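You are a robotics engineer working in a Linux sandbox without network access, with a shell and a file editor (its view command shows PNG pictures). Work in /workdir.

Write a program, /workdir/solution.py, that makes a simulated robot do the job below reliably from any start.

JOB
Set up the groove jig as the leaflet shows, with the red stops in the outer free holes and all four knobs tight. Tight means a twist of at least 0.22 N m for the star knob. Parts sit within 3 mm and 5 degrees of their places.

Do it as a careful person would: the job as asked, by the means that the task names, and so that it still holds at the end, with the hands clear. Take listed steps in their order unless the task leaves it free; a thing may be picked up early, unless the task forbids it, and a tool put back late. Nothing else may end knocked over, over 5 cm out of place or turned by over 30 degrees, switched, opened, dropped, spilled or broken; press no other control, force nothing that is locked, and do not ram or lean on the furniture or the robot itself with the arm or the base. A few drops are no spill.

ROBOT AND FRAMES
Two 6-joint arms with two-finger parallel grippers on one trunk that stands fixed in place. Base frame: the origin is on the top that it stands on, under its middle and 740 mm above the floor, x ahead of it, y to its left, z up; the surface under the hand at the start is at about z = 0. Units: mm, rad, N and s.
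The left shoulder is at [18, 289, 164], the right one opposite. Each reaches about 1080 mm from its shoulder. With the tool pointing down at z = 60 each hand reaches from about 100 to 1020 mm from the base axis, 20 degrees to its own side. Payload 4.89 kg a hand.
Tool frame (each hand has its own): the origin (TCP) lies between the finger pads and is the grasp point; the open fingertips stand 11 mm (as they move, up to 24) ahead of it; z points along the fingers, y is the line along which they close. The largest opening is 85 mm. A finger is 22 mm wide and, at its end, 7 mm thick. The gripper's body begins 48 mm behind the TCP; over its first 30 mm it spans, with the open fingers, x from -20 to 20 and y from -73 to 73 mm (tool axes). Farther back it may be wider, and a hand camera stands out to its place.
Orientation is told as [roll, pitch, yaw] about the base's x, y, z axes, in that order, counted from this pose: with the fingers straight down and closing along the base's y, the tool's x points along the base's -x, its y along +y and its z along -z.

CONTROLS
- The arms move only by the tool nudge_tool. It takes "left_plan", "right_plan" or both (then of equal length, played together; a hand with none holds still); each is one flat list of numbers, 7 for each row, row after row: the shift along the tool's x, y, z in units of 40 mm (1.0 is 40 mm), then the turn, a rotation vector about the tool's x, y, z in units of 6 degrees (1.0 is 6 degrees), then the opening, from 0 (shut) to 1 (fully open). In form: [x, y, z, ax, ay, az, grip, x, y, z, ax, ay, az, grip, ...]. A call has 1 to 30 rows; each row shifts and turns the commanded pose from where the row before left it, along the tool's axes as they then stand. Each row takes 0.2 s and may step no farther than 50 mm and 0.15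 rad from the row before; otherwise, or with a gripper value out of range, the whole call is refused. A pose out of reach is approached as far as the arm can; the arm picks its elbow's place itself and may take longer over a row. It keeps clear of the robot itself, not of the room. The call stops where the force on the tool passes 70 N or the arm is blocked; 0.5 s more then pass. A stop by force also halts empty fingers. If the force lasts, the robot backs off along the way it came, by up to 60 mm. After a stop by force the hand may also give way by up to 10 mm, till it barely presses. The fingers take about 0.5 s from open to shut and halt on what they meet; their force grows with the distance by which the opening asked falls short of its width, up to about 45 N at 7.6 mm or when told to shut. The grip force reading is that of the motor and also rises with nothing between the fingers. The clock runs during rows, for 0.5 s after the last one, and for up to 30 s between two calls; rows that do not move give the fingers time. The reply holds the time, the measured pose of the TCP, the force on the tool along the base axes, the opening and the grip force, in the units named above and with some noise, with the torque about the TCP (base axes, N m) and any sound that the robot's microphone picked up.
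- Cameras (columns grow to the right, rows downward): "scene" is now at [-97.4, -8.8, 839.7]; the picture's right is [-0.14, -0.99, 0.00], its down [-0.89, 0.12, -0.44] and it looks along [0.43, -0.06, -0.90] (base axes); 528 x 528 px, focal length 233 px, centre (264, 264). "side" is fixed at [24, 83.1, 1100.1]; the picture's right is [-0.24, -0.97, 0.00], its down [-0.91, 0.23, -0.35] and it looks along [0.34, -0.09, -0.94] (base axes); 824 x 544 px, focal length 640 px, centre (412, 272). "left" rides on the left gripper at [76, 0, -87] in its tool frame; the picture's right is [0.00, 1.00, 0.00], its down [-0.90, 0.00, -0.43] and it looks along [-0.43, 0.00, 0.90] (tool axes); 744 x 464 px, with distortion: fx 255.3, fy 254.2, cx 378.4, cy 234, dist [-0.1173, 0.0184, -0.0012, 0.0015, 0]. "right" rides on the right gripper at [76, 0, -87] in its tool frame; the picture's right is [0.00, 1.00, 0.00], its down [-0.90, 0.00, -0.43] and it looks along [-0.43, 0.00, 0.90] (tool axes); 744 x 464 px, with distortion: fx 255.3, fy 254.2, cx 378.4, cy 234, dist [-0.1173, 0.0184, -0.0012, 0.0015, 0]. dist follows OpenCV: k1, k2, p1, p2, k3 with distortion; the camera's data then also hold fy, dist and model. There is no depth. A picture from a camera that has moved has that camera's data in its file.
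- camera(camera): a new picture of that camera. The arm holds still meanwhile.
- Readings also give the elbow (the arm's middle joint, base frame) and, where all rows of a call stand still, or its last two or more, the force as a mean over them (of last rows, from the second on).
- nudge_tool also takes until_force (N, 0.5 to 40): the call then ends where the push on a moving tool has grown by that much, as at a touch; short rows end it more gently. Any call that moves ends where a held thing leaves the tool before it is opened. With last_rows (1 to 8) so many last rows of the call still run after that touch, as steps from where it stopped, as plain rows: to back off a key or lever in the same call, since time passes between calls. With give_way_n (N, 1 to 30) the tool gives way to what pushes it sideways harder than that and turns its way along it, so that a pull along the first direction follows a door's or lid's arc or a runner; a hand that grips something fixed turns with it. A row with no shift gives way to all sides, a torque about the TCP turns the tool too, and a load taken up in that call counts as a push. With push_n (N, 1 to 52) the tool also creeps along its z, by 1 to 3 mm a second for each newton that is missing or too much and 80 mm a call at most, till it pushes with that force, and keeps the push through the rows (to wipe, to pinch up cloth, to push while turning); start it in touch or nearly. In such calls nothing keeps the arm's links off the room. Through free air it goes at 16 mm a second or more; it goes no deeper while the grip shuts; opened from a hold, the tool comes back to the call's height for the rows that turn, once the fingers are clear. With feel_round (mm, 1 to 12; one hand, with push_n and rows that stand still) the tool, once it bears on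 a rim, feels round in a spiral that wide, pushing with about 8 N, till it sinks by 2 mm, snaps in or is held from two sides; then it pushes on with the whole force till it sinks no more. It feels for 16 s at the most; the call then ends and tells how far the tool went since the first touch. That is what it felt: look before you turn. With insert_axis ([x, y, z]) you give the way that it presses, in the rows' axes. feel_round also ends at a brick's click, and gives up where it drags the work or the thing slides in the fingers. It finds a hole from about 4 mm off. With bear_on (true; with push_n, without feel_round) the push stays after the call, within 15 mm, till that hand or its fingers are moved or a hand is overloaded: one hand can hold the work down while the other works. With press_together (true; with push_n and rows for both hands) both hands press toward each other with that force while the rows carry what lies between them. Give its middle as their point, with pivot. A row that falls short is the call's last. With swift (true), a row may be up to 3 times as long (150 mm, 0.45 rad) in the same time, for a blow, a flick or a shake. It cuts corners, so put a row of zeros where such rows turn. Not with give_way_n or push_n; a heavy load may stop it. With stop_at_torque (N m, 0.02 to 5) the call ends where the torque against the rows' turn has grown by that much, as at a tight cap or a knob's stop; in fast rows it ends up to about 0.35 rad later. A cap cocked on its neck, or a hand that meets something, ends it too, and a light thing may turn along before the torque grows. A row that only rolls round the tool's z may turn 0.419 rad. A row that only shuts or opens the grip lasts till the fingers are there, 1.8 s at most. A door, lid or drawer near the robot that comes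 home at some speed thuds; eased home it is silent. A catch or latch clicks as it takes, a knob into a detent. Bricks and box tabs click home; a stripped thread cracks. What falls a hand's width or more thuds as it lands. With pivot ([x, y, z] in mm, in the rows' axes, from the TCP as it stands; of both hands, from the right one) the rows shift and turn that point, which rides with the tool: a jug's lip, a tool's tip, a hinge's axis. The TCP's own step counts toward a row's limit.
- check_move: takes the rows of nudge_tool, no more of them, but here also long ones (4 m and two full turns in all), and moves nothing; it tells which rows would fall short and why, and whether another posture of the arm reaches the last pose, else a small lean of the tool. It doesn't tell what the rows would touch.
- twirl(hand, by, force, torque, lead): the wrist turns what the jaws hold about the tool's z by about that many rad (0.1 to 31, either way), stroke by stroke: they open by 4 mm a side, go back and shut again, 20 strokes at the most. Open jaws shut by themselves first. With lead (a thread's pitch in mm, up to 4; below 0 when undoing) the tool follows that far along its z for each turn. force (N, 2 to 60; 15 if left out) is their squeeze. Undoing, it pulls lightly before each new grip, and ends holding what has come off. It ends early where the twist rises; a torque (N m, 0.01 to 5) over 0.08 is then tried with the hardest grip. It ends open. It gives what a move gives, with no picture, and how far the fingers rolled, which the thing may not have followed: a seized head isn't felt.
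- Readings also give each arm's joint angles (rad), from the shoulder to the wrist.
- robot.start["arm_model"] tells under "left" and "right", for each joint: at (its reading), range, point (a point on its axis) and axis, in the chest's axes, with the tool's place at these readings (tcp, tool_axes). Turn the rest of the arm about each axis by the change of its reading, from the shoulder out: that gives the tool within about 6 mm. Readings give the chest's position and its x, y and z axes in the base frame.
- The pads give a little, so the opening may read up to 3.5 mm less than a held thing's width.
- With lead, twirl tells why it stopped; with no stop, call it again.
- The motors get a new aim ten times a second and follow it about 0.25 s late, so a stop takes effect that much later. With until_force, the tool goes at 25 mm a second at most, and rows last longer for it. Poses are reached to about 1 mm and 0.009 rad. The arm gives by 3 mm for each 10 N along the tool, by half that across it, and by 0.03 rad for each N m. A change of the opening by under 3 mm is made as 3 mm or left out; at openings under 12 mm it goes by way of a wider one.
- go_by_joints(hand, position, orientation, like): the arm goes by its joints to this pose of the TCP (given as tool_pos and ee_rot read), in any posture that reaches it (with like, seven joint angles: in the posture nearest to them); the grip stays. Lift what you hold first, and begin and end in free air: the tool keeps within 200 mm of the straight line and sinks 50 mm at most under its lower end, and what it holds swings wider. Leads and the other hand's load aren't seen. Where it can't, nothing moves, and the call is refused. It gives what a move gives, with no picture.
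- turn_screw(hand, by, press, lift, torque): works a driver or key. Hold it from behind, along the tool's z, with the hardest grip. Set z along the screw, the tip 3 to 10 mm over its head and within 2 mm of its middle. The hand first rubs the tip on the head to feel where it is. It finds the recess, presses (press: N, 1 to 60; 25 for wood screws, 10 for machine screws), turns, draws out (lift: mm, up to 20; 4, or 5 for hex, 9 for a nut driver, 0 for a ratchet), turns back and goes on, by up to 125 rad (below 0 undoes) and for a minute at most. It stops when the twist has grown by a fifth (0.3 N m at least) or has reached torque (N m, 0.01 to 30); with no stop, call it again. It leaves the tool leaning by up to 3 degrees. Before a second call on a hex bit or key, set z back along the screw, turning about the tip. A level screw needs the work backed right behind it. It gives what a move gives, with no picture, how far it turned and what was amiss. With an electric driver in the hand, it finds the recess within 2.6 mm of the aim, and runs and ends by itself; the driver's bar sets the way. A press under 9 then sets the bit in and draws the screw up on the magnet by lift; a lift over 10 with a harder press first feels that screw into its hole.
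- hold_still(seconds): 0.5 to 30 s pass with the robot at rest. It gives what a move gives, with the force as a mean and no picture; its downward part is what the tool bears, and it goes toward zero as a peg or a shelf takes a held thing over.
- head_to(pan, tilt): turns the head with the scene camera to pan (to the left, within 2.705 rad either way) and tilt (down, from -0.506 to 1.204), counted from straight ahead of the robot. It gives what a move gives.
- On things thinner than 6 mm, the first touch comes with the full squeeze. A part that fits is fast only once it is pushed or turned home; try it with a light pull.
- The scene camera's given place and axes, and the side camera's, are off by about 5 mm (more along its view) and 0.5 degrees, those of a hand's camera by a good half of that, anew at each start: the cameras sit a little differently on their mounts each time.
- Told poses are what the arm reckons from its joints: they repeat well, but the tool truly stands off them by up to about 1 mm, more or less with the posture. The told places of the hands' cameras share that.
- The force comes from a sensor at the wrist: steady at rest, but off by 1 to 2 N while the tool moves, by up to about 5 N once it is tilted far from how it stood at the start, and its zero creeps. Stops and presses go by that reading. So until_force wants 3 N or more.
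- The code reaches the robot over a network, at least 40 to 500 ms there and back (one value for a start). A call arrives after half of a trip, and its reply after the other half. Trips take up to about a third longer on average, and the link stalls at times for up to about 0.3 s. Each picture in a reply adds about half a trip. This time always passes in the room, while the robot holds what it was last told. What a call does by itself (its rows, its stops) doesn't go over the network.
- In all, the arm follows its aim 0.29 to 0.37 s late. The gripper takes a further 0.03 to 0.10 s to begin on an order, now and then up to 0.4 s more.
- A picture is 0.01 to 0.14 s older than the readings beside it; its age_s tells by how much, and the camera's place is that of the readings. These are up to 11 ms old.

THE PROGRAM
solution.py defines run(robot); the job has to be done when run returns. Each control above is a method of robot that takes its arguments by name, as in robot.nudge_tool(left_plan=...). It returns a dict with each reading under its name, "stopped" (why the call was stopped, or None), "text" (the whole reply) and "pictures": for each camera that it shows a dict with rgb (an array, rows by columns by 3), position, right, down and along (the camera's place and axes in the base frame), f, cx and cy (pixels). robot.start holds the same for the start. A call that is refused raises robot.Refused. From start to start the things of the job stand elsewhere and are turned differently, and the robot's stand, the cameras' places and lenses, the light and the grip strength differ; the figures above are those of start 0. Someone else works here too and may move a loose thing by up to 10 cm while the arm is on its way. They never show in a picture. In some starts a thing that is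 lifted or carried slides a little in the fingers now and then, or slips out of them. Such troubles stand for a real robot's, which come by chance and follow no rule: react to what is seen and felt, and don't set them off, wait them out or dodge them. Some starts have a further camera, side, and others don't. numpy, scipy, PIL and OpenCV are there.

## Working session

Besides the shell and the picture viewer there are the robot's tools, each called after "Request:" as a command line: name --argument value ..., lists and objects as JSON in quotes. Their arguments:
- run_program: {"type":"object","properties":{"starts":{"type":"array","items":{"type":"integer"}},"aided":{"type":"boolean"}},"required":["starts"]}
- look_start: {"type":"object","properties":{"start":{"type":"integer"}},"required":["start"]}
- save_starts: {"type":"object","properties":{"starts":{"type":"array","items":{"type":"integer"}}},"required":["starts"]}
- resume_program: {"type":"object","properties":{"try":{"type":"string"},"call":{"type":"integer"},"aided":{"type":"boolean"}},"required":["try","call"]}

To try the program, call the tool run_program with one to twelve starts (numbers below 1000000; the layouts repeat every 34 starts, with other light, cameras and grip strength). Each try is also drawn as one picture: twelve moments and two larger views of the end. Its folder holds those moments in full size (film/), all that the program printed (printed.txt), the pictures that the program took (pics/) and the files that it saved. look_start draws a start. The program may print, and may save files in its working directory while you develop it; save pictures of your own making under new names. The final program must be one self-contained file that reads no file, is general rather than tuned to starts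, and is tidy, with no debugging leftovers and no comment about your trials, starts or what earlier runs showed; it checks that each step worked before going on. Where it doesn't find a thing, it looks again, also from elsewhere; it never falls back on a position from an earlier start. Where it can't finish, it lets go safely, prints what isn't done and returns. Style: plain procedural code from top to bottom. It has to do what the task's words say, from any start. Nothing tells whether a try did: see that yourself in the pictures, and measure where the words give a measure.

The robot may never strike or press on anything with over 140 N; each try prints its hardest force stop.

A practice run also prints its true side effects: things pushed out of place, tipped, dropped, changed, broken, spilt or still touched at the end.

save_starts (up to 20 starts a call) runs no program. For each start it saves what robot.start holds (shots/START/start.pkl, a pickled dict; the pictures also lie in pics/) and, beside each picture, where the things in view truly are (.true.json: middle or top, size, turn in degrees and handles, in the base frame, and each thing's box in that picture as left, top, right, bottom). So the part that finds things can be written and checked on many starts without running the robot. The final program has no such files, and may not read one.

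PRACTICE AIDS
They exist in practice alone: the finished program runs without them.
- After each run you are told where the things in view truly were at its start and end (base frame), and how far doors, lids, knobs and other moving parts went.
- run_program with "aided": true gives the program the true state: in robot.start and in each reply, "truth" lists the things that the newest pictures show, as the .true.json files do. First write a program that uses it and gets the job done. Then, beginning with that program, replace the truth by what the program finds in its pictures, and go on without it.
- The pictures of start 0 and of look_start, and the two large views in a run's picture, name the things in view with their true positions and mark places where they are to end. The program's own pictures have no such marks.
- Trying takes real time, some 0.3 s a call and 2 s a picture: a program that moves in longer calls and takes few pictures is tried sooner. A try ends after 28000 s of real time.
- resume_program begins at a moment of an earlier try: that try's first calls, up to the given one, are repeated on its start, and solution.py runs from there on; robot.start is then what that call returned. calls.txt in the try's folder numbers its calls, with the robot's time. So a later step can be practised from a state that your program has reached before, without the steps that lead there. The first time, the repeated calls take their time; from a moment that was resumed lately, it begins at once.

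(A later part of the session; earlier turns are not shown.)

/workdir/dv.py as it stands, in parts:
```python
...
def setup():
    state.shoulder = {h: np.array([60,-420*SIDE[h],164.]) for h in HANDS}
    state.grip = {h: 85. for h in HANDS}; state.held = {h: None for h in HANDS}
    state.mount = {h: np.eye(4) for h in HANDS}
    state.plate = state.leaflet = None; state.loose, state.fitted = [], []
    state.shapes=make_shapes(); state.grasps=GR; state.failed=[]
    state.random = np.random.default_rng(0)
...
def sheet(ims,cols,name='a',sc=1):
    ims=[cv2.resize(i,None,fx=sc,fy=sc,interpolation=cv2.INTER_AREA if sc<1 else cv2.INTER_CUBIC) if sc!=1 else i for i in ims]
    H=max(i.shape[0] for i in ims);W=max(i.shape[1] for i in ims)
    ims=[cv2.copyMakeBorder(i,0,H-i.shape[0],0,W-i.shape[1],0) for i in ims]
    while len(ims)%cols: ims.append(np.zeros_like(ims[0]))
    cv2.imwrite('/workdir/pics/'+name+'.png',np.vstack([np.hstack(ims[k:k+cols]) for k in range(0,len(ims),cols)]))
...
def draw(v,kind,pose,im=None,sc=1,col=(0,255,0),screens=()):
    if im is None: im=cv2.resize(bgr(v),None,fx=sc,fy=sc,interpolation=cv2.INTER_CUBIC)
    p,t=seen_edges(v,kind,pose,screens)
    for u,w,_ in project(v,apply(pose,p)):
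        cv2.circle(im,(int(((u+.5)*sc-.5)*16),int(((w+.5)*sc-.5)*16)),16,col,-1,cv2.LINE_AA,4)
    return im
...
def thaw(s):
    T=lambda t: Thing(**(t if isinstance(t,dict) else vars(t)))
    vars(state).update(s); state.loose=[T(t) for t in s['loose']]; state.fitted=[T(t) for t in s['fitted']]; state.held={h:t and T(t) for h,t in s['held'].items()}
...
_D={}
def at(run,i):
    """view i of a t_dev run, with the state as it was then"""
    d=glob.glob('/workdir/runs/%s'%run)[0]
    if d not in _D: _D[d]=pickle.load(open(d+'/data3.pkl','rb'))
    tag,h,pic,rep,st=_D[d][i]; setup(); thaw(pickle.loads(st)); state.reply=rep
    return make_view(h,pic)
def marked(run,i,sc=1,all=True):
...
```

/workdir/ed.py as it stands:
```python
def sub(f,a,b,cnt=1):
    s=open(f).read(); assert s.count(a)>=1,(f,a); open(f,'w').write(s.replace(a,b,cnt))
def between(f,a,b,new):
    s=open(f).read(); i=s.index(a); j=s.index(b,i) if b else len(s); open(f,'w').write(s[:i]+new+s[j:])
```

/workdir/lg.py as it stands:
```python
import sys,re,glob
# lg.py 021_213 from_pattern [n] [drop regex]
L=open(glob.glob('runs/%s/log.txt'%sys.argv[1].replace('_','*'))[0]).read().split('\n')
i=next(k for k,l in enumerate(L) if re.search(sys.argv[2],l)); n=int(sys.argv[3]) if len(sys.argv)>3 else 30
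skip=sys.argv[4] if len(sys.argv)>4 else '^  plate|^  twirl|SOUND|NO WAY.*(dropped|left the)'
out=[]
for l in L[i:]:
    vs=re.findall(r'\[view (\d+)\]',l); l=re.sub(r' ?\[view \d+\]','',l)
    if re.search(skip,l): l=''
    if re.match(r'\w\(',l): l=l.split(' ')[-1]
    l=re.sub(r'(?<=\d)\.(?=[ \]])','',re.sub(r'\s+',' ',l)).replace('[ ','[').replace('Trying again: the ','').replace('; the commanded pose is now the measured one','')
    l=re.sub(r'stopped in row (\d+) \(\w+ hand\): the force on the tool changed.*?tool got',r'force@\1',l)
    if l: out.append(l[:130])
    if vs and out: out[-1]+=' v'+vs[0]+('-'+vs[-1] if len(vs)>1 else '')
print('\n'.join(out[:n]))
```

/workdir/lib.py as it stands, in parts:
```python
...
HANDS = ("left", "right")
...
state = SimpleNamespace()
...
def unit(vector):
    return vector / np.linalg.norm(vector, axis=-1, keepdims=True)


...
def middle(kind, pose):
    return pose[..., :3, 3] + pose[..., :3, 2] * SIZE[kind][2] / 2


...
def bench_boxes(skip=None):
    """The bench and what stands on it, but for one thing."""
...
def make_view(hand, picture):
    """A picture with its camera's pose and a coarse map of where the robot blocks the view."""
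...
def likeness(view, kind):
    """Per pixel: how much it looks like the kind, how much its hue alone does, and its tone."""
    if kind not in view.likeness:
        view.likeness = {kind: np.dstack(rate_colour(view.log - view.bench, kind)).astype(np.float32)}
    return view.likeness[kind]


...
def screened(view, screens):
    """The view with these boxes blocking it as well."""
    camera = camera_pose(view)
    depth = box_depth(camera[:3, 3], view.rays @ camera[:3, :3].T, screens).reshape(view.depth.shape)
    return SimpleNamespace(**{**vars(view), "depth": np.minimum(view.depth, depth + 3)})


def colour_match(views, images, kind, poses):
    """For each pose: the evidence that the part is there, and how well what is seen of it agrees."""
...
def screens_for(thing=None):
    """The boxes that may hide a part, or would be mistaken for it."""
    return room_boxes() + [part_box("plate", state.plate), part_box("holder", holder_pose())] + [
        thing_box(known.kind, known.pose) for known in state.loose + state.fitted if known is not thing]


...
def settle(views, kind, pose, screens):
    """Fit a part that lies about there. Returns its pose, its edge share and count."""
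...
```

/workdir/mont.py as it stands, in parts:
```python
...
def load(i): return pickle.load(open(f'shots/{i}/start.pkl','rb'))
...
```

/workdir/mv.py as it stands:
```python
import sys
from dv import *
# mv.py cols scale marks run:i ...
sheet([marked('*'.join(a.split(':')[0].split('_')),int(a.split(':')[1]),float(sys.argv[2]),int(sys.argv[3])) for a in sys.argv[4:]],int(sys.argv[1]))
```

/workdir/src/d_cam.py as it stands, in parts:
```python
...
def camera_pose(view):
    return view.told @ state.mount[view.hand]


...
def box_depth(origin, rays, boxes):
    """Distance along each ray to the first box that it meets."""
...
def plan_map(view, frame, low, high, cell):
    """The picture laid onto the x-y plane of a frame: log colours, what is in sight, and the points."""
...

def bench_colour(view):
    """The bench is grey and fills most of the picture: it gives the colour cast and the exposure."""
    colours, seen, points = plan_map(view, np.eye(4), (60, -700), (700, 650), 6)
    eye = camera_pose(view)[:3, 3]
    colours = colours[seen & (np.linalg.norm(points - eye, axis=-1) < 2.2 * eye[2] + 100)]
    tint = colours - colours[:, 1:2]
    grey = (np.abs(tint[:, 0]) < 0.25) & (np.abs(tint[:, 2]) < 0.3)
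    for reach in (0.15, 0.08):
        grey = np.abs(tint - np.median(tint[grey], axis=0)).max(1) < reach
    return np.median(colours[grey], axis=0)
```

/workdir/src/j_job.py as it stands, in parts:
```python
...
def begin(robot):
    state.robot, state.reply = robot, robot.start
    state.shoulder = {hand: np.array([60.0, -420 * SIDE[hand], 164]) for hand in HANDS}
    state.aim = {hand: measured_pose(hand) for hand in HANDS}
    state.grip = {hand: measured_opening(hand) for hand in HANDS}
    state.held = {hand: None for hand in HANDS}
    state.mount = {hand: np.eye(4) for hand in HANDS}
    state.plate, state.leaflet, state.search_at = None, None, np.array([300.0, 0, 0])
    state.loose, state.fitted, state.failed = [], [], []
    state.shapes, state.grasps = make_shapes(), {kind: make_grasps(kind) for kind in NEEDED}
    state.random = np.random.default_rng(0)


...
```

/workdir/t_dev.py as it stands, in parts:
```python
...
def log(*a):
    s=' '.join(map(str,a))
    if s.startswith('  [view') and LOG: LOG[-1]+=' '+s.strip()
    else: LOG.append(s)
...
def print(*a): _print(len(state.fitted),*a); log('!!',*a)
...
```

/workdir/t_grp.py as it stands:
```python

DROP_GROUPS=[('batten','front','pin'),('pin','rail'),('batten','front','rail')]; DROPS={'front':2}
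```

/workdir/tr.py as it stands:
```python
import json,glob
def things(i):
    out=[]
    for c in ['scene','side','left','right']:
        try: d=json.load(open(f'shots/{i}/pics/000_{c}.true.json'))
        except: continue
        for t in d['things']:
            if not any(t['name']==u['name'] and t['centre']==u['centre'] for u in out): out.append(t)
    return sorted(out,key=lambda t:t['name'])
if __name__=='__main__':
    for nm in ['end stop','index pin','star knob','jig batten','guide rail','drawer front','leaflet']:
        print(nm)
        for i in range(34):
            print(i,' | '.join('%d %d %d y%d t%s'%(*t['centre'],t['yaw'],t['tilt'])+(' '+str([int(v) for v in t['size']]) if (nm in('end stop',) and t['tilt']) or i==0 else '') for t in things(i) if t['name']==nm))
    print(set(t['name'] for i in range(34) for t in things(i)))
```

```bash
cd /workdir && python3 lg.py 021_213 'batten t=' 40; cat > c1.py <<'E'
from dv import *
v1=at('021*213',17); v2=at('021*213',18)
for t in state.loose: print(t.kind, middle(t.kind,t.pose).round(), t.share, t.pose[2,:3].round(2))
t=[t for t in state.loose if t.kind=='batten' and abs(t.pose[0,3]-195)<20][0]
views=[v1,v2]; kind='batten'; screens=screens_for(t)
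pose,share,count=settle(views,kind,t.pose,screens)
print(pose[:3,3],share,count,colour_match([screened(v,screens) for v in views],[likeness(v,kind) for v in views],kind,pose[None]))
ims=[]
for v in views:
    ims.append(draw(v,kind,pose)); ims.append(np.uint8(likeness(v,kind)[...,[0,0,0]]*255))
sheet(ims,2)
E
python3 c1.py
```

```text
# 53 batten t=70 real=125 v17-18
pick batten left [195 67 -0] 0.91 [0 0 0] 0.0 tilt 0.0 cost 0.31
!! batten does not lie as it was thought to.
SEARCH batten v19-24
b(314,-193,9|1.00|1.00) v25-26
pick batten left [195 67 -0] 0.99 [0 0 0] 0.0 tilt 0.0 cost 0.31
!! batten does not lie as it was thought to.
SEARCH batten v27-32
b(315,-193,10|1.00|0.99) v33-34
pick batten left [195 67 -0] 0.99 [0 0 0] 0.0 tilt 0.0 cost 0.31
!! batten does not lie as it was thought to.
SEARCH batten v35-42
b(314,-193,9|1.00|1.00) v43-44
pick batten left [195 67 -0] 0.99 [0 0 0] 0.0 tilt 0.0 cost 0.31
!! batten does not lie as it was thought to.
SEARCH batten v45-48
b(195,67,9|1.00|0.99) v49-50
pick batten left [195 67 -0] 0.99 [0 0 0] 0.0 tilt 0.0 cost 0.31
!! batten does not lie as it was thought to.
SEARCH batten v51-54
b(195,67,9|1.00|0.99) v55-56
pick batten left [195 67 -0] 0.99 [0 0 0] 0.0 tilt 0.0 cost 0.31
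!! batten does not lie as it was thought to.
SEARCH batten v57-60
b(195,67,10|1.00|0.99) v61-62
pick batten left [195 67 0] 0.99 [0 0 0] 0.0 tilt 0.0 cost 0.31
!! batten does not lie as it was thought to.
SEARCH batten v63-66
b(195,67,9|1.00|0.99) v67-68
pick batten left [195 67 -0] 0.99 [0 0 0] 0.0 tilt 0.0 cost 0.31
!! batten does not lie as it was thought to.
SEARCH batten v69-72
b(195,67,9|1.00|0.99) v73-74
pick batten left [195 67 -0] 0.99 [0 0 0] 0.0 tilt 0.0 cost 0.31
!! batten does not lie as it was thought to.
SEARCH batten v75-78
b(195,67,10|1.00|0.99) v79-80
pick batten left [195 67 0] 0.99 [0 0 0] 0.0 tilt 0.0 cost 0.31
!! batten does not lie as it was thought to.
!! Stopped: the batten could not be fitted. Not fitted: batten, batten, front, pin, pin, rail, rail, knob, knob, knob, knob, stop,
batten [ 315. -193.   10.] 0.9834469 [ 0. -0.  1.]
batten [195.  67.   9.] 0.9129755 [-0.  0.  1.]
front [536. 447.   9.] 0.8687984 [-0.  0.  1.]
pin [ 489. -171.   29.] 0.84283113 [-0.  0.  1.]
pin [ 349. -289.   29.] 0.9140751 [-0. -0.  1.]
rail [331. 254.   5.] 0.97179276 [-0. -0.  1.]
rail [324. 346.   5.] 0.9859778 [-0. -0.  1.]
knob [ 602. -418.   12.] 0.8978102 [0. 0. 1.]
knob [ 414. -390.   12.] 0.86443436 [ 0. -0.  1.]
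knob [ 371. -456.   12.] 0.8800969 [ 0. -0.  1.]
knob [ 284. -494.   12.] 0.8761905 [0. 0. 1.]
stop [ 546. -286.   30.] 0.966467 [ 0. -0.  1.]
stop [ 546. -236.   30.] 0.9180054 [-0.  0.  1.]
[1.95203506e+02 6.70600916e+01 1.13964710e-02] 0.60487497 91 (array([0.04225]), array([0.40075324]))
```

View /workdir/pics/a.png

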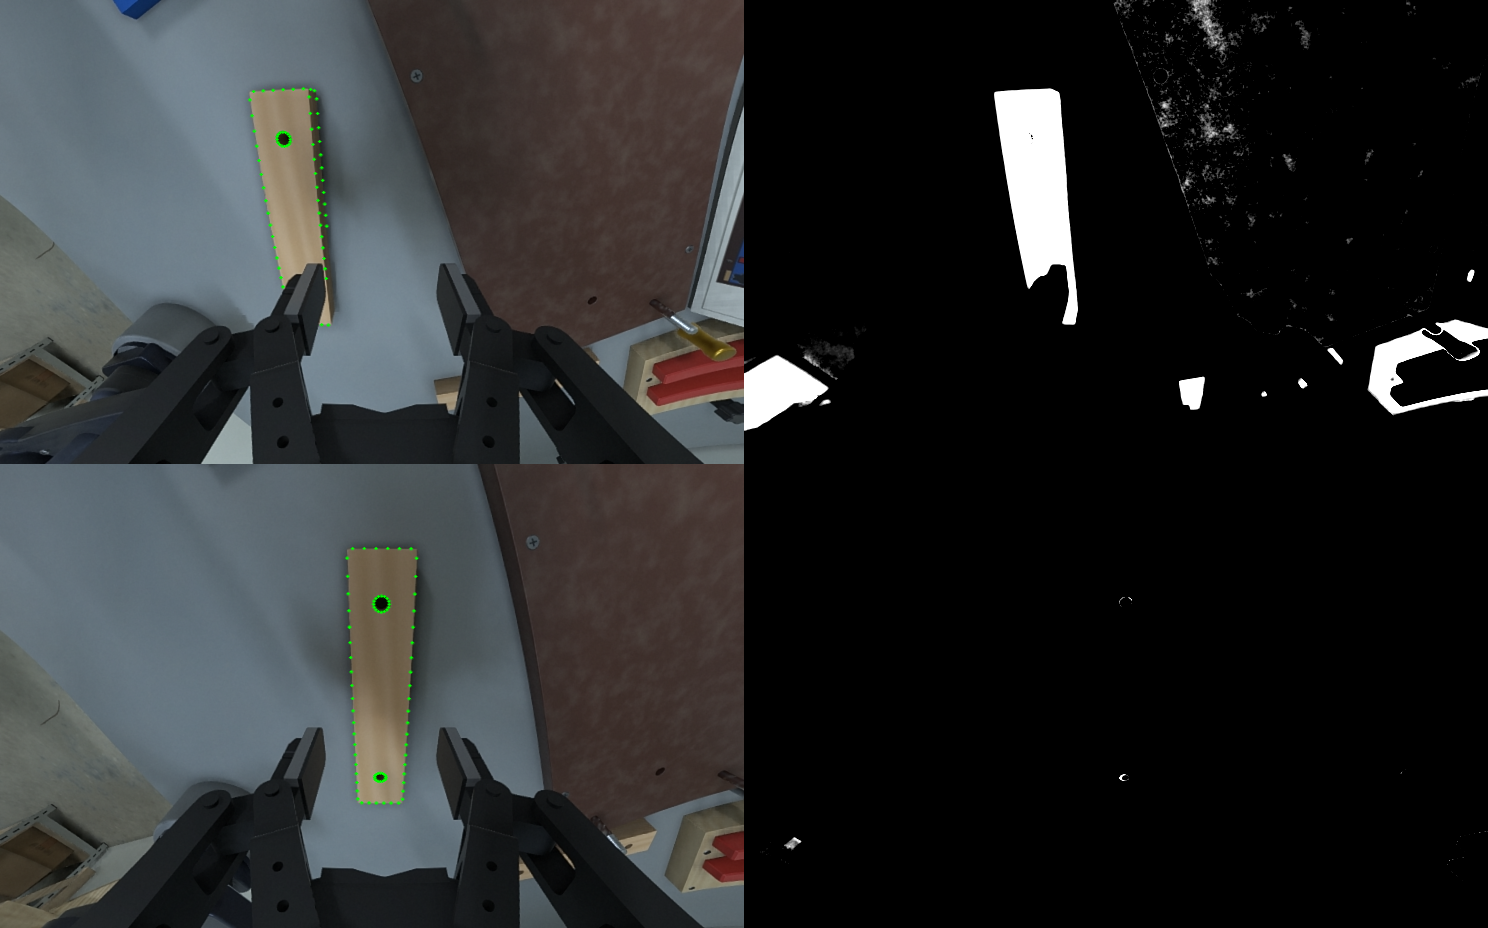

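```bash
cd /workdir && cat > c1.py <<'E'
from dv import *
import dv,sys
for d in sorted(glob.glob('runs/02[01]_start*')):
    if not os.path.exists(d+'/data3.pkl'): continue
    try: D=pickle.load(open(d+'/data3.pkl','rb'))
    except Exception: continue
    out={'left':[],'right':[]}
    for i,(tag,h,pic,rep,st) in enumerate(D):
        if i%2 and i>20: continue
        setup.__globals__['state'].mount=pickle.loads(st)['mount']
        if i==0: setup()
        thaw(pickle.loads(st)); state.reply=rep
        v=make_view(h,pic); b=v.bench; out[h].append((i,b[0]-b[1],b[2]-b[1],b[1]))
    s=d[5:]
    for h in out:
        a=np.array(out[h]); m=np.median(a[:,1:],0); dev=np.abs(a[:,1:3]-m[:2]).max(1)
        s+='  %s %s L%.1f-%.1f dev90 %.3f bad %s'%(h[0],m.round(2),a[:,3].min(),a[:,3].max(),np.percentile(dev,90),[(int(i),round(x,2)) for i,x in zip(a[:,0],dev) if x>.06][:5])
    print(s,flush=True)
E
timeout 560 python3 c1.py
```

```text
020_start139  l [ 0.01 -0.01  4.68] L4.5-4.8 dev90 0.013 bad []  r [ 0.02 -0.    4.84] L4.5-5.0 dev90 0.011 bad []
020_start143  l [-0.02  0.04  4.97] L4.8-5.1 dev90 0.010 bad []  r [-0.06  0.05  4.91] L4.7-5.1 dev90 0.009 bad []
020_start149  l [-0.02 -0.02  4.73] L4.6-4.8 dev90 0.006 bad []  r [ 0.   -0.04  4.76] L4.4-4.9 dev90 0.007 bad []
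020_start150  l [-0.    0.01  4.94] L4.8-5.0 dev90 0.005 bad []  r [-0.04  0.02  4.89] L4.6-5.1 dev90 0.016 bad []
020_start151  l [0.   0.02 4.94] L4.6-5.1 dev90 0.013 bad []  r [-0.    0.01  4.94] L4.7-5.2 dev90 0.016 bad []
020_start157  l [-0.01 -0.01  4.98] L4.9-5.1 dev90 0.007 bad []  r [-0.02  0.02  4.85] L4.6-5.1 dev90 0.014 bad []
020_start162  l [ 0.05 -0.01  4.82] L4.7-4.9 dev90 0.016 bad []  r [-0.03  0.03  4.77] L4.3-5.1 dev90 0.013 bad []
020_start164  l [-0.07  0.07  4.81] L4.7-5.0 dev90 0.009 bad []  r [-0.05  0.06  4.82] L4.5-5.0 dev90 0.008 bad []
020_start167  l [-0.01  0.04  4.79] L4.5-4.9 dev90 0.011 bad []  r [-0.08  0.07  4.83] L4.6-5.0 dev90 0.009 bad []
020_start168  l [-0.03  0.01  4.83] L4.7-4.9 dev90 0.008 bad []  r [-0.01  0.03  5.08] L4.8-5.2 dev90 0.009 bad []
021_start204  l [-0.03  0.02  4.87] L4.8-5.0 dev90 0.011 bad []  r [ 0.01 -0.02  4.81] L4.3-5.0 dev90 0.009 bad [(128, np.float64(0.23)), (130, np.float64(0.19)), (132, np.float64(0.24))]
021_start205  l [-0.02  0.01  4.84] L4.8-4.9 dev90 0.008 bad []  r [-0.06  0.04  4.93] L4.7-5.1 dev90 0.009 bad []
021_start207  l [0.02 0.02 4.85] L4.7-5.0 dev90 0.006 bad []  r [-0.05  0.06  4.89] L4.5-5.0 dev90 0.013 bad []
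021_start209  l [-0.02  0.05  4.94] L4.8-5.0 dev90 0.012 bad []  r [-0.03  0.05  4.76] L4.6-4.9 dev90 0.012 bad []
021_start210  l [-0.02  0.02  4.82] L4.7-5.0 dev90 0.005 bad []  r [ 0.   -0.    4.83] L4.6-5.0 dev90 0.009 bad []
021_start213  l [-0.12  0.07  4.75] L3.9-4.9 dev90 0.307 bad [(3, np.float64(0.25)), (18, np.float64(0.32)), (26, np.float64(0.31)), (34, np.float64(0.31)), (44, np.float64(0.31))]  r [-0.12  0.08  4.92] L4.8-5.0 dev90 0.022 bad []
021_start214  l [-0.06  0.04  4.94] L4.7-5.0 dev90 0.005 bad []  r [ 0.04 -0.04  4.9 ] L4.7-5.1 dev90 0.008 bad []
021_start216  l [-0.06  0.05  4.86] L4.7-5.0 dev90 0.010 bad []  r [-0.06  0.06  4.93] L4.3-5.1 dev90 0.008 bad [(38, np.float64(0.18))]
021_start220  l [0.01 0.02 4.63] L4.5-4.8 dev90 0.021 bad []  r [-0.04  0.04  4.77] L4.6-5.0 dev90 0.015 bad []
```

```bash
cd /workdir && cat > c1.py <<'E'
from ed import *
between('src/d_cam.py','def bench_colour(view):',None,'''def bench_colour(view):
    """The bench is grey: where it is bare, it gives the camera's colour cast and the picture's exposure."""
    colours, seen, points = plan_map(view, np.eye(4), (60, -700), (700, 650), 6)
    eye = camera_pose(view)[:3, 3]
    rays = points[seen] - eye
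    bare = np.linalg.norm(rays, axis=1) < np.minimum(2.2 * eye[2] + 100, box_depth(eye, unit(rays), bench_boxes()[1:]))
    colours, earlier = colours[seen][bare], state.bench_colours[view.hand]
    bench = np.median(earlier, axis=0) if earlier else np.full(3, np.log(128))
    for leeway in (0.08, 0.06) if earlier else (0.28, 0.15, 0.08):
        tint = colours - bench
        grey = np.abs(tint - tint[:, 1:2]).max(1) < leeway
        if grey.sum() > 40:
            bench = np.median(colours[grey], axis=0)
    earlier.append(bench)
    return bench
''')
sub('src/j_job.py',"    state.mount = {hand: np.eye(4) for hand in HANDS}\n","    state.mount = {hand: np.eye(4) for hand in HANDS}\n    state.bench_colours = {hand: [] for hand in HANDS}\n")
sub('dv.py',"    state.plate = state.leaflet = None;","    state.bench_colours={h:[] for h in HANDS}\n    state.plate = state.leaflet = None;")
sub('dv.py',"    tag,h,pic,rep,st=_D[d][i]; setup(); thaw(pickle.loads(st)); state.reply=rep\n","""    if d not in _B:
        setup()
        for tag,h,pic,rep,st in _D[d][:13]:
            thaw({k:v for k,v in pickle.loads(st).items() if k!='bench_colours'}); state.reply=rep; make_view(h,pic)
        _B[d]=state.bench_colours
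    tag,h,pic,rep,st=_D[d][i]; setup(); thaw(pickle.loads(st)); state.reply=rep
    state.bench_colours={h:list(x) for h,x in _B[d].items()}
""")
sub('dv.py',"_D={}\n","_D={}; _B={}\n")
E
python3 c1.py && ./mk.sh t_dev.py t_grp.py t_drop.py && python3 -c "
from dv import *
for r,I in (('021*213',(3,17,18,26)),('021*204',(126,128,130,132)),('021*216',(36,38))):
    for i in I: print(r,i,at(r,i).bench.round(2))
"; python3 lg.py 021_204 'DROP pin' 90
```

```text
021*213 3 [4.82 4.93 4.99]
021*213 17 [4.76 4.89 4.96]
021*213 18 [4.62 4.74 4.82]
021*213 26 [4.6  4.73 4.8 ]
021*204 126 [4.89 4.88 4.86]
021*204 128 [4.91 4.91 4.89]
021*204 130 [4.94 4.93 4.92]
021*204 132 [4.89 4.88 4.86]
021*216 36 [4.7  4.76 4.82]
021*216 38 [4.96 5.   5.05]
DROP pin [349 57 96] plate [345 -26]
!! pin slipped out of the right hand.
SEARCH pin v65-68
p(337,105,45|0.00|0.74) v69-70
pick pin left [344 77 45] 0.77 [-1.1 -0.3 0 ] 0.021 tilt 0.52 cost 3.34
 grasp 17.6 [-0.7 0.6 -0.3] [-0.3, -0.6, 1.5] v71
 held 0.46 0.46 [-0.19 0.25 -0.2 ] [-0.001 -0.004 -0 ]
 front 1.0 19 [0.67 0.34 10.18] v72
 held 0.45 0.45 [-0.08 -0.24 -0.09] [0.001 0.004 0 ]
 front 1.0 10 [0.67 0.34 10.18]
 lower None [1 0.2 5.4] [1.2 -0.5 19.8 0.45 0.22 -0.01]
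 lower None [1.3 -0.2 4.6] [0.7 -1.8 17.7 0.3 0.11 -0.04] v73
 held 0.61 0.0 [3.38 0.26 -3.68] [0.001 -0.055 0.002]
 front 1.0 8 [0.67 0.34 10.18] v74
 held 0.47 0.47 [-0.16 -0.09 -0.25] [0 -0.006 0 ]
 front 1.0 9 [0.67 0.34 10.18]
 lower None [1.1 -0.3 5.4] [0.6 -0.6 22.1 0.41 0.22 0.05]
 lower None [1.3 -1.1 4.7] [1.4 -1.1 17.2 0.31 0.08 0.01] v75
 held 0.41 0.41 [1.06 0.23 0.4 ] [-0.001 0 -0 ]
 front 1.0 12 [0.67 0.34 10.18]
 lower None [1.2 -0.8 5.7] [0.9 -1.5 21.8 0.36 0.13 -0.09]
 lower None [1.3 -0.8 4.6] [1.1 -2.3 17.5 0.23 0.12 -0.03] v76
 held 0.69 0.0 [6.89 -0.63 -4.92] [0.003 -0.106 0.003]
 front 1.0 10 [0.67 0.34 10.18] v77
 held 0.35 0.35 [-0.22 0.47 -0.09] [-0.001 0.002 0.001]
 front 1.0 16 [0.67 0.34 10.18]
 lower None [1.3 -1.4 4.9] [2.6 -5.4 20.5 0.38 0.18 0.03]
 lower None [1.6 -1.3 3.8] [1.4 -6.5 15.3 0.21 0.15 0.02] v78
 held 0.41 0.41 [-0.29 0.5 -0.44] [-0.001 -0.006 0.001]
!! pin has slid in the fingers. v79
 held 0.42 0.42 [0.39 -0.22 0.36] [0 -0 -0]
 put down [212.5 57.8 16.7] False v80-81
pick pin right [205 30 17] 0.72 [19.7 83.1 -7.6] 3.126 tilt 0.75 cost 3.65
!! pin does not lie as it was thought to. v82-83
pick pin right [225 113 9] 0.63 [-19.9 -83 0.1] 3.132 tilt 0.7 cost 3.94
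!! pin does not lie as it was thought to. v84-85
pick pin left [205 30 9] 0.86 [0.4 0.5 -0 ] 0.003 tilt 0.53 cost 5.19
 grasp 17.6 [-0 -0.3 -0.3] [-0.3, -0.9, 1.4] v86
 held 0.5 0.5 [0.69 0.41 -0.05] [-0.001 -0.005 -0.001]
 front 1.0 16 [0.67 0.34 10.18] v87
 held 0.75 0.75 [-0.16 0.12 -0.35] [-0.001 -0.006 -0.001]
 front 1.0 8 [0.67 0.34 10.18]
 lower None [0.3 0 0.3] [0.1 -0.3 0.2 -0.02 -0.02 0 ]
 lower None [0.4 0.1 0.2] [0.3 0.3 0.3 0.09 -0.04 -0.07]
 seat stopped in row 6 (le [0.4 0.1 1.6] [0 1 1.6 -0.11 0 -0.13] v88-89
 seated 0.75 28 [0.66 0.33 -0.64] [1 1]
# 443 pin t=628 real=631
SEARCH pin v90-93
p(479,77,9|-0.00|0.79)
drag pin left [476 91 42] [-8 29 0] 0.0
 dragged [0.8 -4.2 11.5 0.04 -0.07 0.03] [-6.5 27.8 -1.3] v94-97
pick pin left [475 78 9] 0.76 [-0.4 -0.4 0 ] 0.008 tilt 0.17 cost 2.17
 NO GRASP None 0.0 [1.4 -0.3 5.4]
!! left hand got no grip on the pin. v98-99
pick pin left [475 78 9] 0.77 [3 -2.7 0 ] 0.133 tilt 0.17 cost 2.41
!! pin does not lie as it was thought to.
SEARCH pin v100-103
p(477,104,9|0.00|0.94)
drag pin left [476 118 42] [-8 29 0] 0.0
 dragged [0.6 -4.2 11.9 0.03 -0.09 0.03] [-6.2 27.1 -1.2] v104-105
SEARCH pin v106-109
p(474,132,9|0.00|0.89)
drag pin left [473 146 42] [-22 82 0] 0.0
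 dragged [0.9 -4.6 12.7 0.03 -0.07 0.02] [-19.1 81.4 -1.4] v110-113
pick pin left [461 185 9] 0.8 [-1.2 0.3 0 ] 0.003 tilt 0.7 cost 3.21
 grasp 17.6 [0.3 0.4 0.2] [0.4, -0.8, 1.9]
DROP pin [356 -101 92] plate [345 -26]
!! pin slipped out of the left hand.
SEARCH pin v114-121
p(383,-91,27|-0.00|0.68) v122-123
pick pin right [359 -74 27] 0.58 [-4.1 -8.7 0 ] 0.151 tilt 0.7 cost 3.38
!! pin does not lie as it was thought to. v124-125
pick pin right [355 -83 27] 0.52 [-2.6 -4.6 -0 ] 0.128 tilt 0.7 cost 3.38
 grasp 17.6 [-0.8 -0.3 -0.4] [1.6, -2.0, 1.1] v126
 held 0.61 0.35 [3.28 0.78 -5.07] [-0.003 0.103 0.002]
 front 1.0 72 [-0.66 0.39 9.88] v127
 held 0.7 0.7 [-0.12 0.15 -0.04] [-0.001 -0.001 0.001]
 front 0.78 39 [-0.03 1.12 10.1 ]
 lower None [0.2 -0.3 4.2] [-3.5 2.6 16.7 0.31 0.26 0.04]
 lower None [0.5 0.2 3.5] [-1 3.1 14.4 0.32 0.15 0.03] v128
 held 0.73 0.73 [-0.53 -0.2 -1.08] [0.001 0.01 -0 ]
 front 0.75 37 [0.07 1.54 10.16]
 lower None [1.2 0.1 3.6] [-2.5 3.8 17.1 0.1 0.21 0.03]
 lower None [1.4 -0.3 2.6] [-0.2 2.5 11.1 0.12 0.04 0 ] v129
 held 0.68 0.68 [-0.12 0.05 -0.13] [-0 0.002 0 ]
 front 1.0 45 [-0.33 0.24 9.99]
 lower None [0.8 -0 2.1] [-2.1 0.9 10.1 0.04 0.03 -0.09]
 lower None [0.8 -0.7 0.6] [1.4 1.2 4.3 -0.07 -0.02 0.03] v130
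 held 0.6 0.6 [-0.52 0.07 -0.23] [-0.001 -0.006 0.001]
 front 0.99 47 [-0.37 0.34 9.93]
```

```bash
cd /workdir && python3 lg.py 021_204 'DROP pin' 170 | tail -n +91 | cut -c1-110; python3 mv.py 3 0.8 1 021_204:69 021_204:70 021_204:72 021_204:122 021_204:125 021_204:127
```

```text
 lower None [1.6 0 2.2] [-1.4 3.1 10.2 0.17 0.09 0 ]
 lower None [1.1 -1 0.6] [-0.3 -0.5 3 -0.01 0.02 0.01]
 lower None [1.4 -0.7 0.3] [-0.2 -1.2 -2.9 -0.09 -0.03 0 ]
 seat None [1.7 0.1 -5.3] [-0.6 2.6 7.9 0.12 0.05 -0.04] v131
 held 0.44 0.0 [0.5 0.1 -0.07] [-0 0.108 0 ]
 front 0.93 42 [-0.31 0.45 9.97] v132
 held 0.4 0.0 [-12.06 0.18 -5.56] [-0.001 -0.129 0.001]
!! pin has slid in the fingers. v133
 held 0.0 0.0 [-0.32 0.02 -0.2 ] [0 -0.002 -0 ]
 put down [333.6 -279.6 11.9] True v134-135
pick pin right [313 -300 9] 0.52 [0 0 0] 0.0 tilt 0.7 cost 3.37
!! pin does not lie as it was thought to.
SEARCH pin v136-139
p(346,-270,4|1.00|0.64) v140-141
pick pin right [347 -271 -25] 0.5 [-3.1 0.8 -0.6] 0.059 tilt 0.0 cost 0.01
 grasp 17.1 [-0.3 0.6 -0 ] [-0.3, 0.0, 0.0] v142
 held 0.44 0.44 [-0.02 -0.27 -0.26] [0 0.002 -0 ]
 front 1.0 52 [-0.61 0.13 10.21] v143
 held 0.48 0.48 [0.01 0.1 0.05] [0 0.001 0 ]
 front 1.0 50 [-0.64 0.01 10.23]
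 lower None [-0.2 0.1 0.4] [0.8 1 0.2 -0.13 0.12 0 ]
 lower None [0.6 0.3 0.6] [0 -0.1 -0.1 0.01 0 0.01]
 seat stopped in row 6 (ri [0.6 0.4 2.8] [0.5 0 0.2 0 -0.01 0.02] v144-145
 seated 0.65 59 [0.41 0.8 3.28] [3.4 3.4] v146-147
 seated 0.54 41 [0.54 0.8 3.4 ] [3.5 3.5]
!! pin does not sit in its place.
SEARCH pin v148-153
p(346,-141,40|1.00|0.70) v154-155
pick pin right [345 -141 11] 0.63 [0.3 -0.3 -0.4] 0.01 tilt 0.01 cost 0.0
 grasp 17.1 [-0.6 -0.4 0.1] [-0.4, 0.1, 0.3] v156
 held 0.47 0.0 [8.34 0.64 3.39] [-0.002 0.102 0.001]
 front 1.0 71 [-0.67 -0.1 10.2 ] v157
 held 0.33 0.33 [-0.52 -0.11 -0.03] [-0 -0.021 -0 ]
 front 1.0 83 [-0.65 -0.1 10.18]
 lower None [0.6 0.2 0.6] [1.2 0.6 0.3 -0.09 0.18 -0.02]
 lower None [0.9 0.7 0.6] [0.2 1.2 0.7 -0.18 0.04 -0.03]
 seat stopped in row 8 (ri [1.2 0.9 -0.7] [-0.4 -0.3 0.5 0.09 -0.16 0.02] v158-159
 seated 0.11 9 [-0.02 -0.29 -0.97] [1 1] v160-161
 seated 0.07 4 [0.09 0.09 0.4 ] [0.4 0.4]
!! pin does not sit in its place.
SEARCH pin v162-173
p(358,-139,40|1.00|0.68) v174-175
pick pin right [357 -139 11] 0.64 [-0.5 0.3 -0.1] 0.018 tilt 0.02 cost 0.0
 grasp 17.1 [0.8 -0.8 -0 ] [-0.4, 0.2, -0.6] v176
 held 0.42 0.0 [-7.84 -0.03 5.01] [0 -0.086 0 ]
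 front 1.0 81 [-0.69 -0.04 10.17] v177
 held 0.66 0.0 [8.24 -0.15 3.39] [0.001 -0.1 0 ]
 front 1.0 58 [-0.55 0.92 10.21] v178
 held 0.62 0.0 [3.4 -0.96 4.18] [0.004 -0.033 0 ]
 front 1.0 22 [-0.71 0.85 10.23] v179
 held 0.49 0.49 [0.09 -0.01 0.08] [0 -0.004 0 ]
 front 1.0 28 [-0.75 0.04 10.25]
 lower None [-0.2 0.9 0.6] [0.7 -0.3 0.8 0.01 0.04 -0.01]
 lower None [-0.2 0.8 -0 ] [0.3 0.8 0.1 -0.11 0.04 0.01]
 seat None [-0.3 0.7 -6.4] [-0.1 -0.4 0 0.07 -0.05 -0.01] v180
 held 0.7 0.52 [-0.59 -0.25 -0.12] [0.003 0.063 0 ]
 front 1.0 28 [-0.66 -0.06 10.23] v181
 held 0.46 0.46 [0.24 0.03 -0.03] [0 0.014 0 ]
 front 1.0 36 [-0.73 -0.1 10.23]
 lower None [-0.1 1.3 0.5] [-0.3 0 0.2 0.01 -0.05 0.01]
 lower None [0.5 1 0.8] [-0.1 -0.3 -0.3 0.02 -0.03 0 ]
 seat None [0.1 1.2 -6.9] [0.2 -0.1 0 0.04 -0.01 0 ] v182
 held 0.47 0.47 [-0.02 -0.35 -0.22] [0.001 0.015 0 ]
 front 1.0 38 [-0.6 -0.08 10.23]
 lower None [-0.3 1.4 0.6] [-0.2 -0.8 0.3 0.09 -0.05 -0.01]
 lower None [-0.6 1.3 0.9] [0 0 -0.8 -0.01 0.04 0.02]
 seat None [0.2 1.4 -5.8] [-0.5 -0.6 2.5 0.06 0.02 -0.01] v183
 held 0.38 0.38 [0.08 -0.07 -0.26] [0 0.02 0 ]
 front 0.92 36 [-0.44 0.02 10.22]
 lower None [-0.3 0.8 -0.4] [0.6 -0.2 0.7 0.03 0.09 0.01]
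 lower None [0.4 0.4 -0.2] [0.7 0.3 0 -0.02 0.1 0.01]
 seat None [0.7 1.2 -6.8] [-0.2 0 -1.1 0.01 -0.04 -0.01] v184
 held 0.45 0.45 [0.1 0.02 -0.11] [0.001 0.007 0 ]
 front 1.0 38 [-0.51 -0.05 10.23]
 lower None [0 0.6 -0.4] [-0.2 -0.9 -0.2 0.15 -0.04 -0.02]
 lower None [0.5 1.4 0.1] [-0.3 -0.6 0.3 0.07 -0.04 0 ]
 seat stopped in row 8 (ri [1 1.3 -3.5] [-0.4 -1 0.6 0.15 -0.11 -0.01] v185-186
 seated 0.11 8 [-0.07 -0.03 -0.43] [0.4 0.4] v187-188
 seated 0.14 10 [-0.03 0.11 -0.59] [0.6 0.6]
!! pin does not sit in its place.
```

View /workdir/pics/a.png

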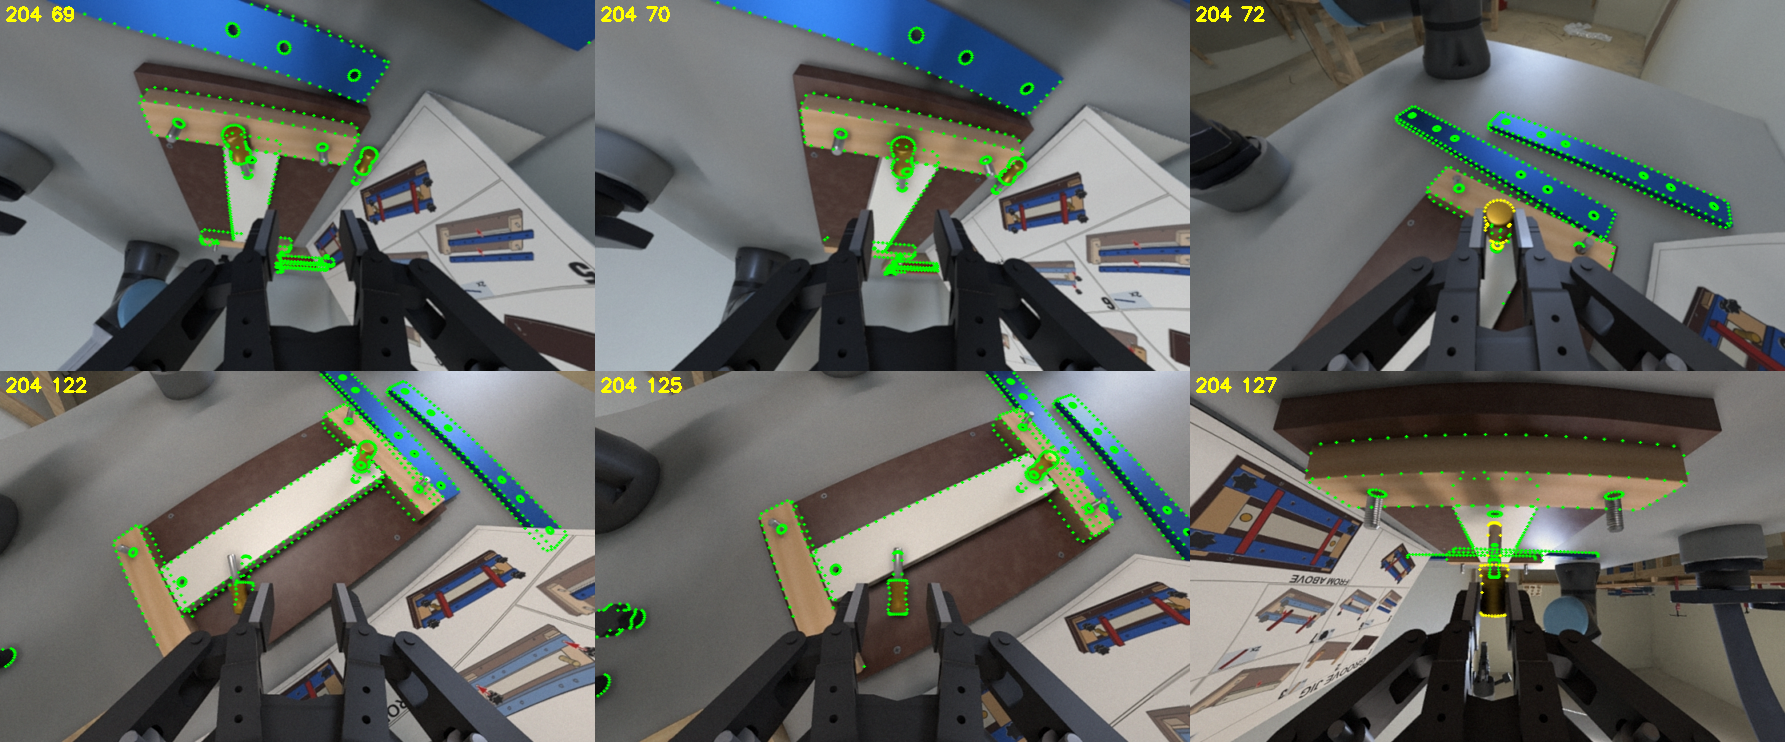

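```bash
cd /workdir && cat > tp.py <<'E'
# tp.py run kindname from to : truth of a kind per view, when it changes
import sys
from dv import *
d=glob.glob('runs/'+sys.argv[1].replace('_','*'))[0]; D=pickle.load(open(d+'/data3.pkl','rb')); name=sys.argv[2]; last=[]
for i in range(int(sys.argv[3]),min(int(sys.argv[4]),len(D))):
    T=D[i][3]['truth'] or []
    for t in T:
        if name in t['name']:
            key=[t.get('centre') or t.get('top'),t.get('size'),t.get('yaw')]
            c=np.array(key[0],float)
            if not any(np.abs(c-l).max()<1.5 for l in last[-3:]): print(i,{k:v for k,v in t.items() if k not in('name','box','boxes')}); last.append(c)
E
python3 tp.py 021_204 pin 60 150 | cut -c1-170
```

```text
130 {'centre': [346.0, -146.0, 74.0], 'size': [18.0, 18.0, 58.0], 'yaw': -156.0, 'tilt': 28, 'foot_top_z': [43.0, 106.0]}
130 {'centre': [345.0, 91.0, 37.0], 'size': [18.0, 18.0, 58.0], 'yaw': 15.0, 'tilt': 0, 'foot_top_z': [8.0, 66.0]}
131 {'centre': [347.0, -163.0, 90.0], 'size': [18.0, 18.0, 58.0], 'yaw': -171.0, 'tilt': 72, 'foot_top_z': [69.0, 110.0]}
132 {'centre': [348.0, -154.0, 90.0], 'size': [18.0, 18.0, 58.0], 'yaw': -168.0, 'tilt': 66, 'foot_top_z': [68.0, 113.0]}
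133 {'centre': [337.0, -276.0, 55.0], 'size': [18.0, 18.0, 58.0], 'yaw': 108.0, 'tilt': 163, 'foot_top_z': [24.0, 86.0]}
133 {'centre': [345.0, 91.0, 37.0], 'size': [18.0, 18.0, 58.0], 'yaw': 15.0, 'tilt': 0, 'foot_top_z': [8.0, 66.0]}
134 {'centre': [345.0, -271.0, 29.0], 'size': [18.0, 18.0, 58.0], 'yaw': 106.0, 'tilt': 180, 'foot_top_z': [0.0, 58.0]}
142 {'centre': [346.0, -142.0, 123.0], 'size': [18.0, 18.0, 58.0], 'yaw': 118.0, 'tilt': 180, 'foot_top_z': [94.0, 152.0]}
143 {'centre': [345.0, -142.0, 98.0], 'size': [18.0, 18.0, 58.0], 'yaw': 118.0, 'tilt': 180, 'foot_top_z': [69.0, 127.0]}
143 {'centre': [345.0, 91.0, 37.0], 'size': [18.0, 18.0, 58.0], 'yaw': 15.0, 'tilt': 0, 'foot_top_z': [8.0, 66.0]}
144 {'centre': [346.0, -142.0, 65.0], 'size': [18.0, 18.0, 58.0], 'yaw': 118.0, 'tilt': 180, 'foot_top_z': [36.0, 94.0]}
```

```bash
cd /workdir && python3 - <<'E'
import pickle
D=pickle.load(open('runs/021_start204/data3.pkl','rb'))
print([len(d[3]['truth'] or []) for d in D[55:135]])
for i in (61,62,63,64,69,70,90,91,92,93,94,95,96,97,98):
    print(i,[(t['centre'],t.get('tilt')) for t in D[i][3]['truth'] or [] if 'pin' in t['name']])
E
python3 lg.py 021_204 'pin t=' 6; head -c 1500 runs/021_start204/printed.txt | tail -c 200; ls runs/021_start204 | tr '\n' ' '
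```

```text
[0, 0, 0, 0, 0, 0, 0, 0, 0, 0, 0, 0, 0, 0, 0, 0, 0, 0, 0, 0, 0, 0, 0, 0, 0, 0, 0, 0, 0, 0, 0, 0, 0, 0, 0, 0, 0, 0, 0, 0, 0, 0, 0, 0, 0, 0, 0, 0, 0, 0, 0, 0, 0, 0, 0, 0, 0, 0, 0, 0, 0, 0, 0, 0, 0, 0, 0, 0, 0, 0, 0, 0, 0, 0, 0, 14, 14, 14, 14, 14]
61 []
62 []
63 []
64 []
69 []
70 []
90 []
91 []
92 []
93 []
94 []
95 []
96 []
97 []
98 []
# 290 pin t=412 real=432 v63-64
pick pin right [424 -561 0] 0.79 [0.4 -0.8 -0 ] 0.002 tilt 0.17 cost 0.28
 grasp 17.1 [0.1 -0.1 -0.1] [0.2, 0.9, 0.9]
DROP pin [349 57 96] plate [345 -26]
!! pin slipped out of the right hand.
SEARCH pin v65-68
g again: the pin does not sit in its place.
4 Trying again: the pin does not sit in its place.
4 Stopped: the pin could not be fitted. Not fitted: pin, rail, rail, knob, knob, knob, knob, stop, stop.
calls.txt cp_053.pkl cp_135.pkl cp_195.pkl cp_290.pkl cp_443.pkl cp_957.pkl data3.pkl film film.png log.txt pics printed.txt solution.py 
```

```bash
cd /workdir && python3 - <<'E'
import pickle,glob
for d in sorted(glob.glob('runs/021*')):
    D=pickle.load(open(d+'/data3.pkl','rb'))
    n=[len(x[3]['truth'] or []) for x in D]
    print(d,len(n),[i for i,k in enumerate(n) if k][:3], sum(k>0 for k in n), type(D[5][3]['truth']))
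E
python3 mv.py 3 0.8 0 021_204:56 021_204:61 021_204:71 021_204:91 021_204:95 021_204:97
```

```text
runs/021_start204 209 [0, 1, 2] 116 <class 'list'>
runs/021_start205 118 [0, 1, 2] 96 <class 'list'>
runs/021_start207 103 [0, 1, 2] 71 <class 'list'>
runs/021_start209 85 [0, 1, 2] 85 <class 'list'>
runs/021_start210 93 [0, 1, 2] 93 <class 'list'>
runs/021_start213 81 [0, 1, 2] 81 <class 'list'>
runs/021_start214 104 [0, 1, 2] 104 <class 'list'>
runs/021_start216 233 [0, 1, 2] 137 <class 'list'>
runs/021_start220 111 [0, 1, 2] 111 <class 'list'>
```

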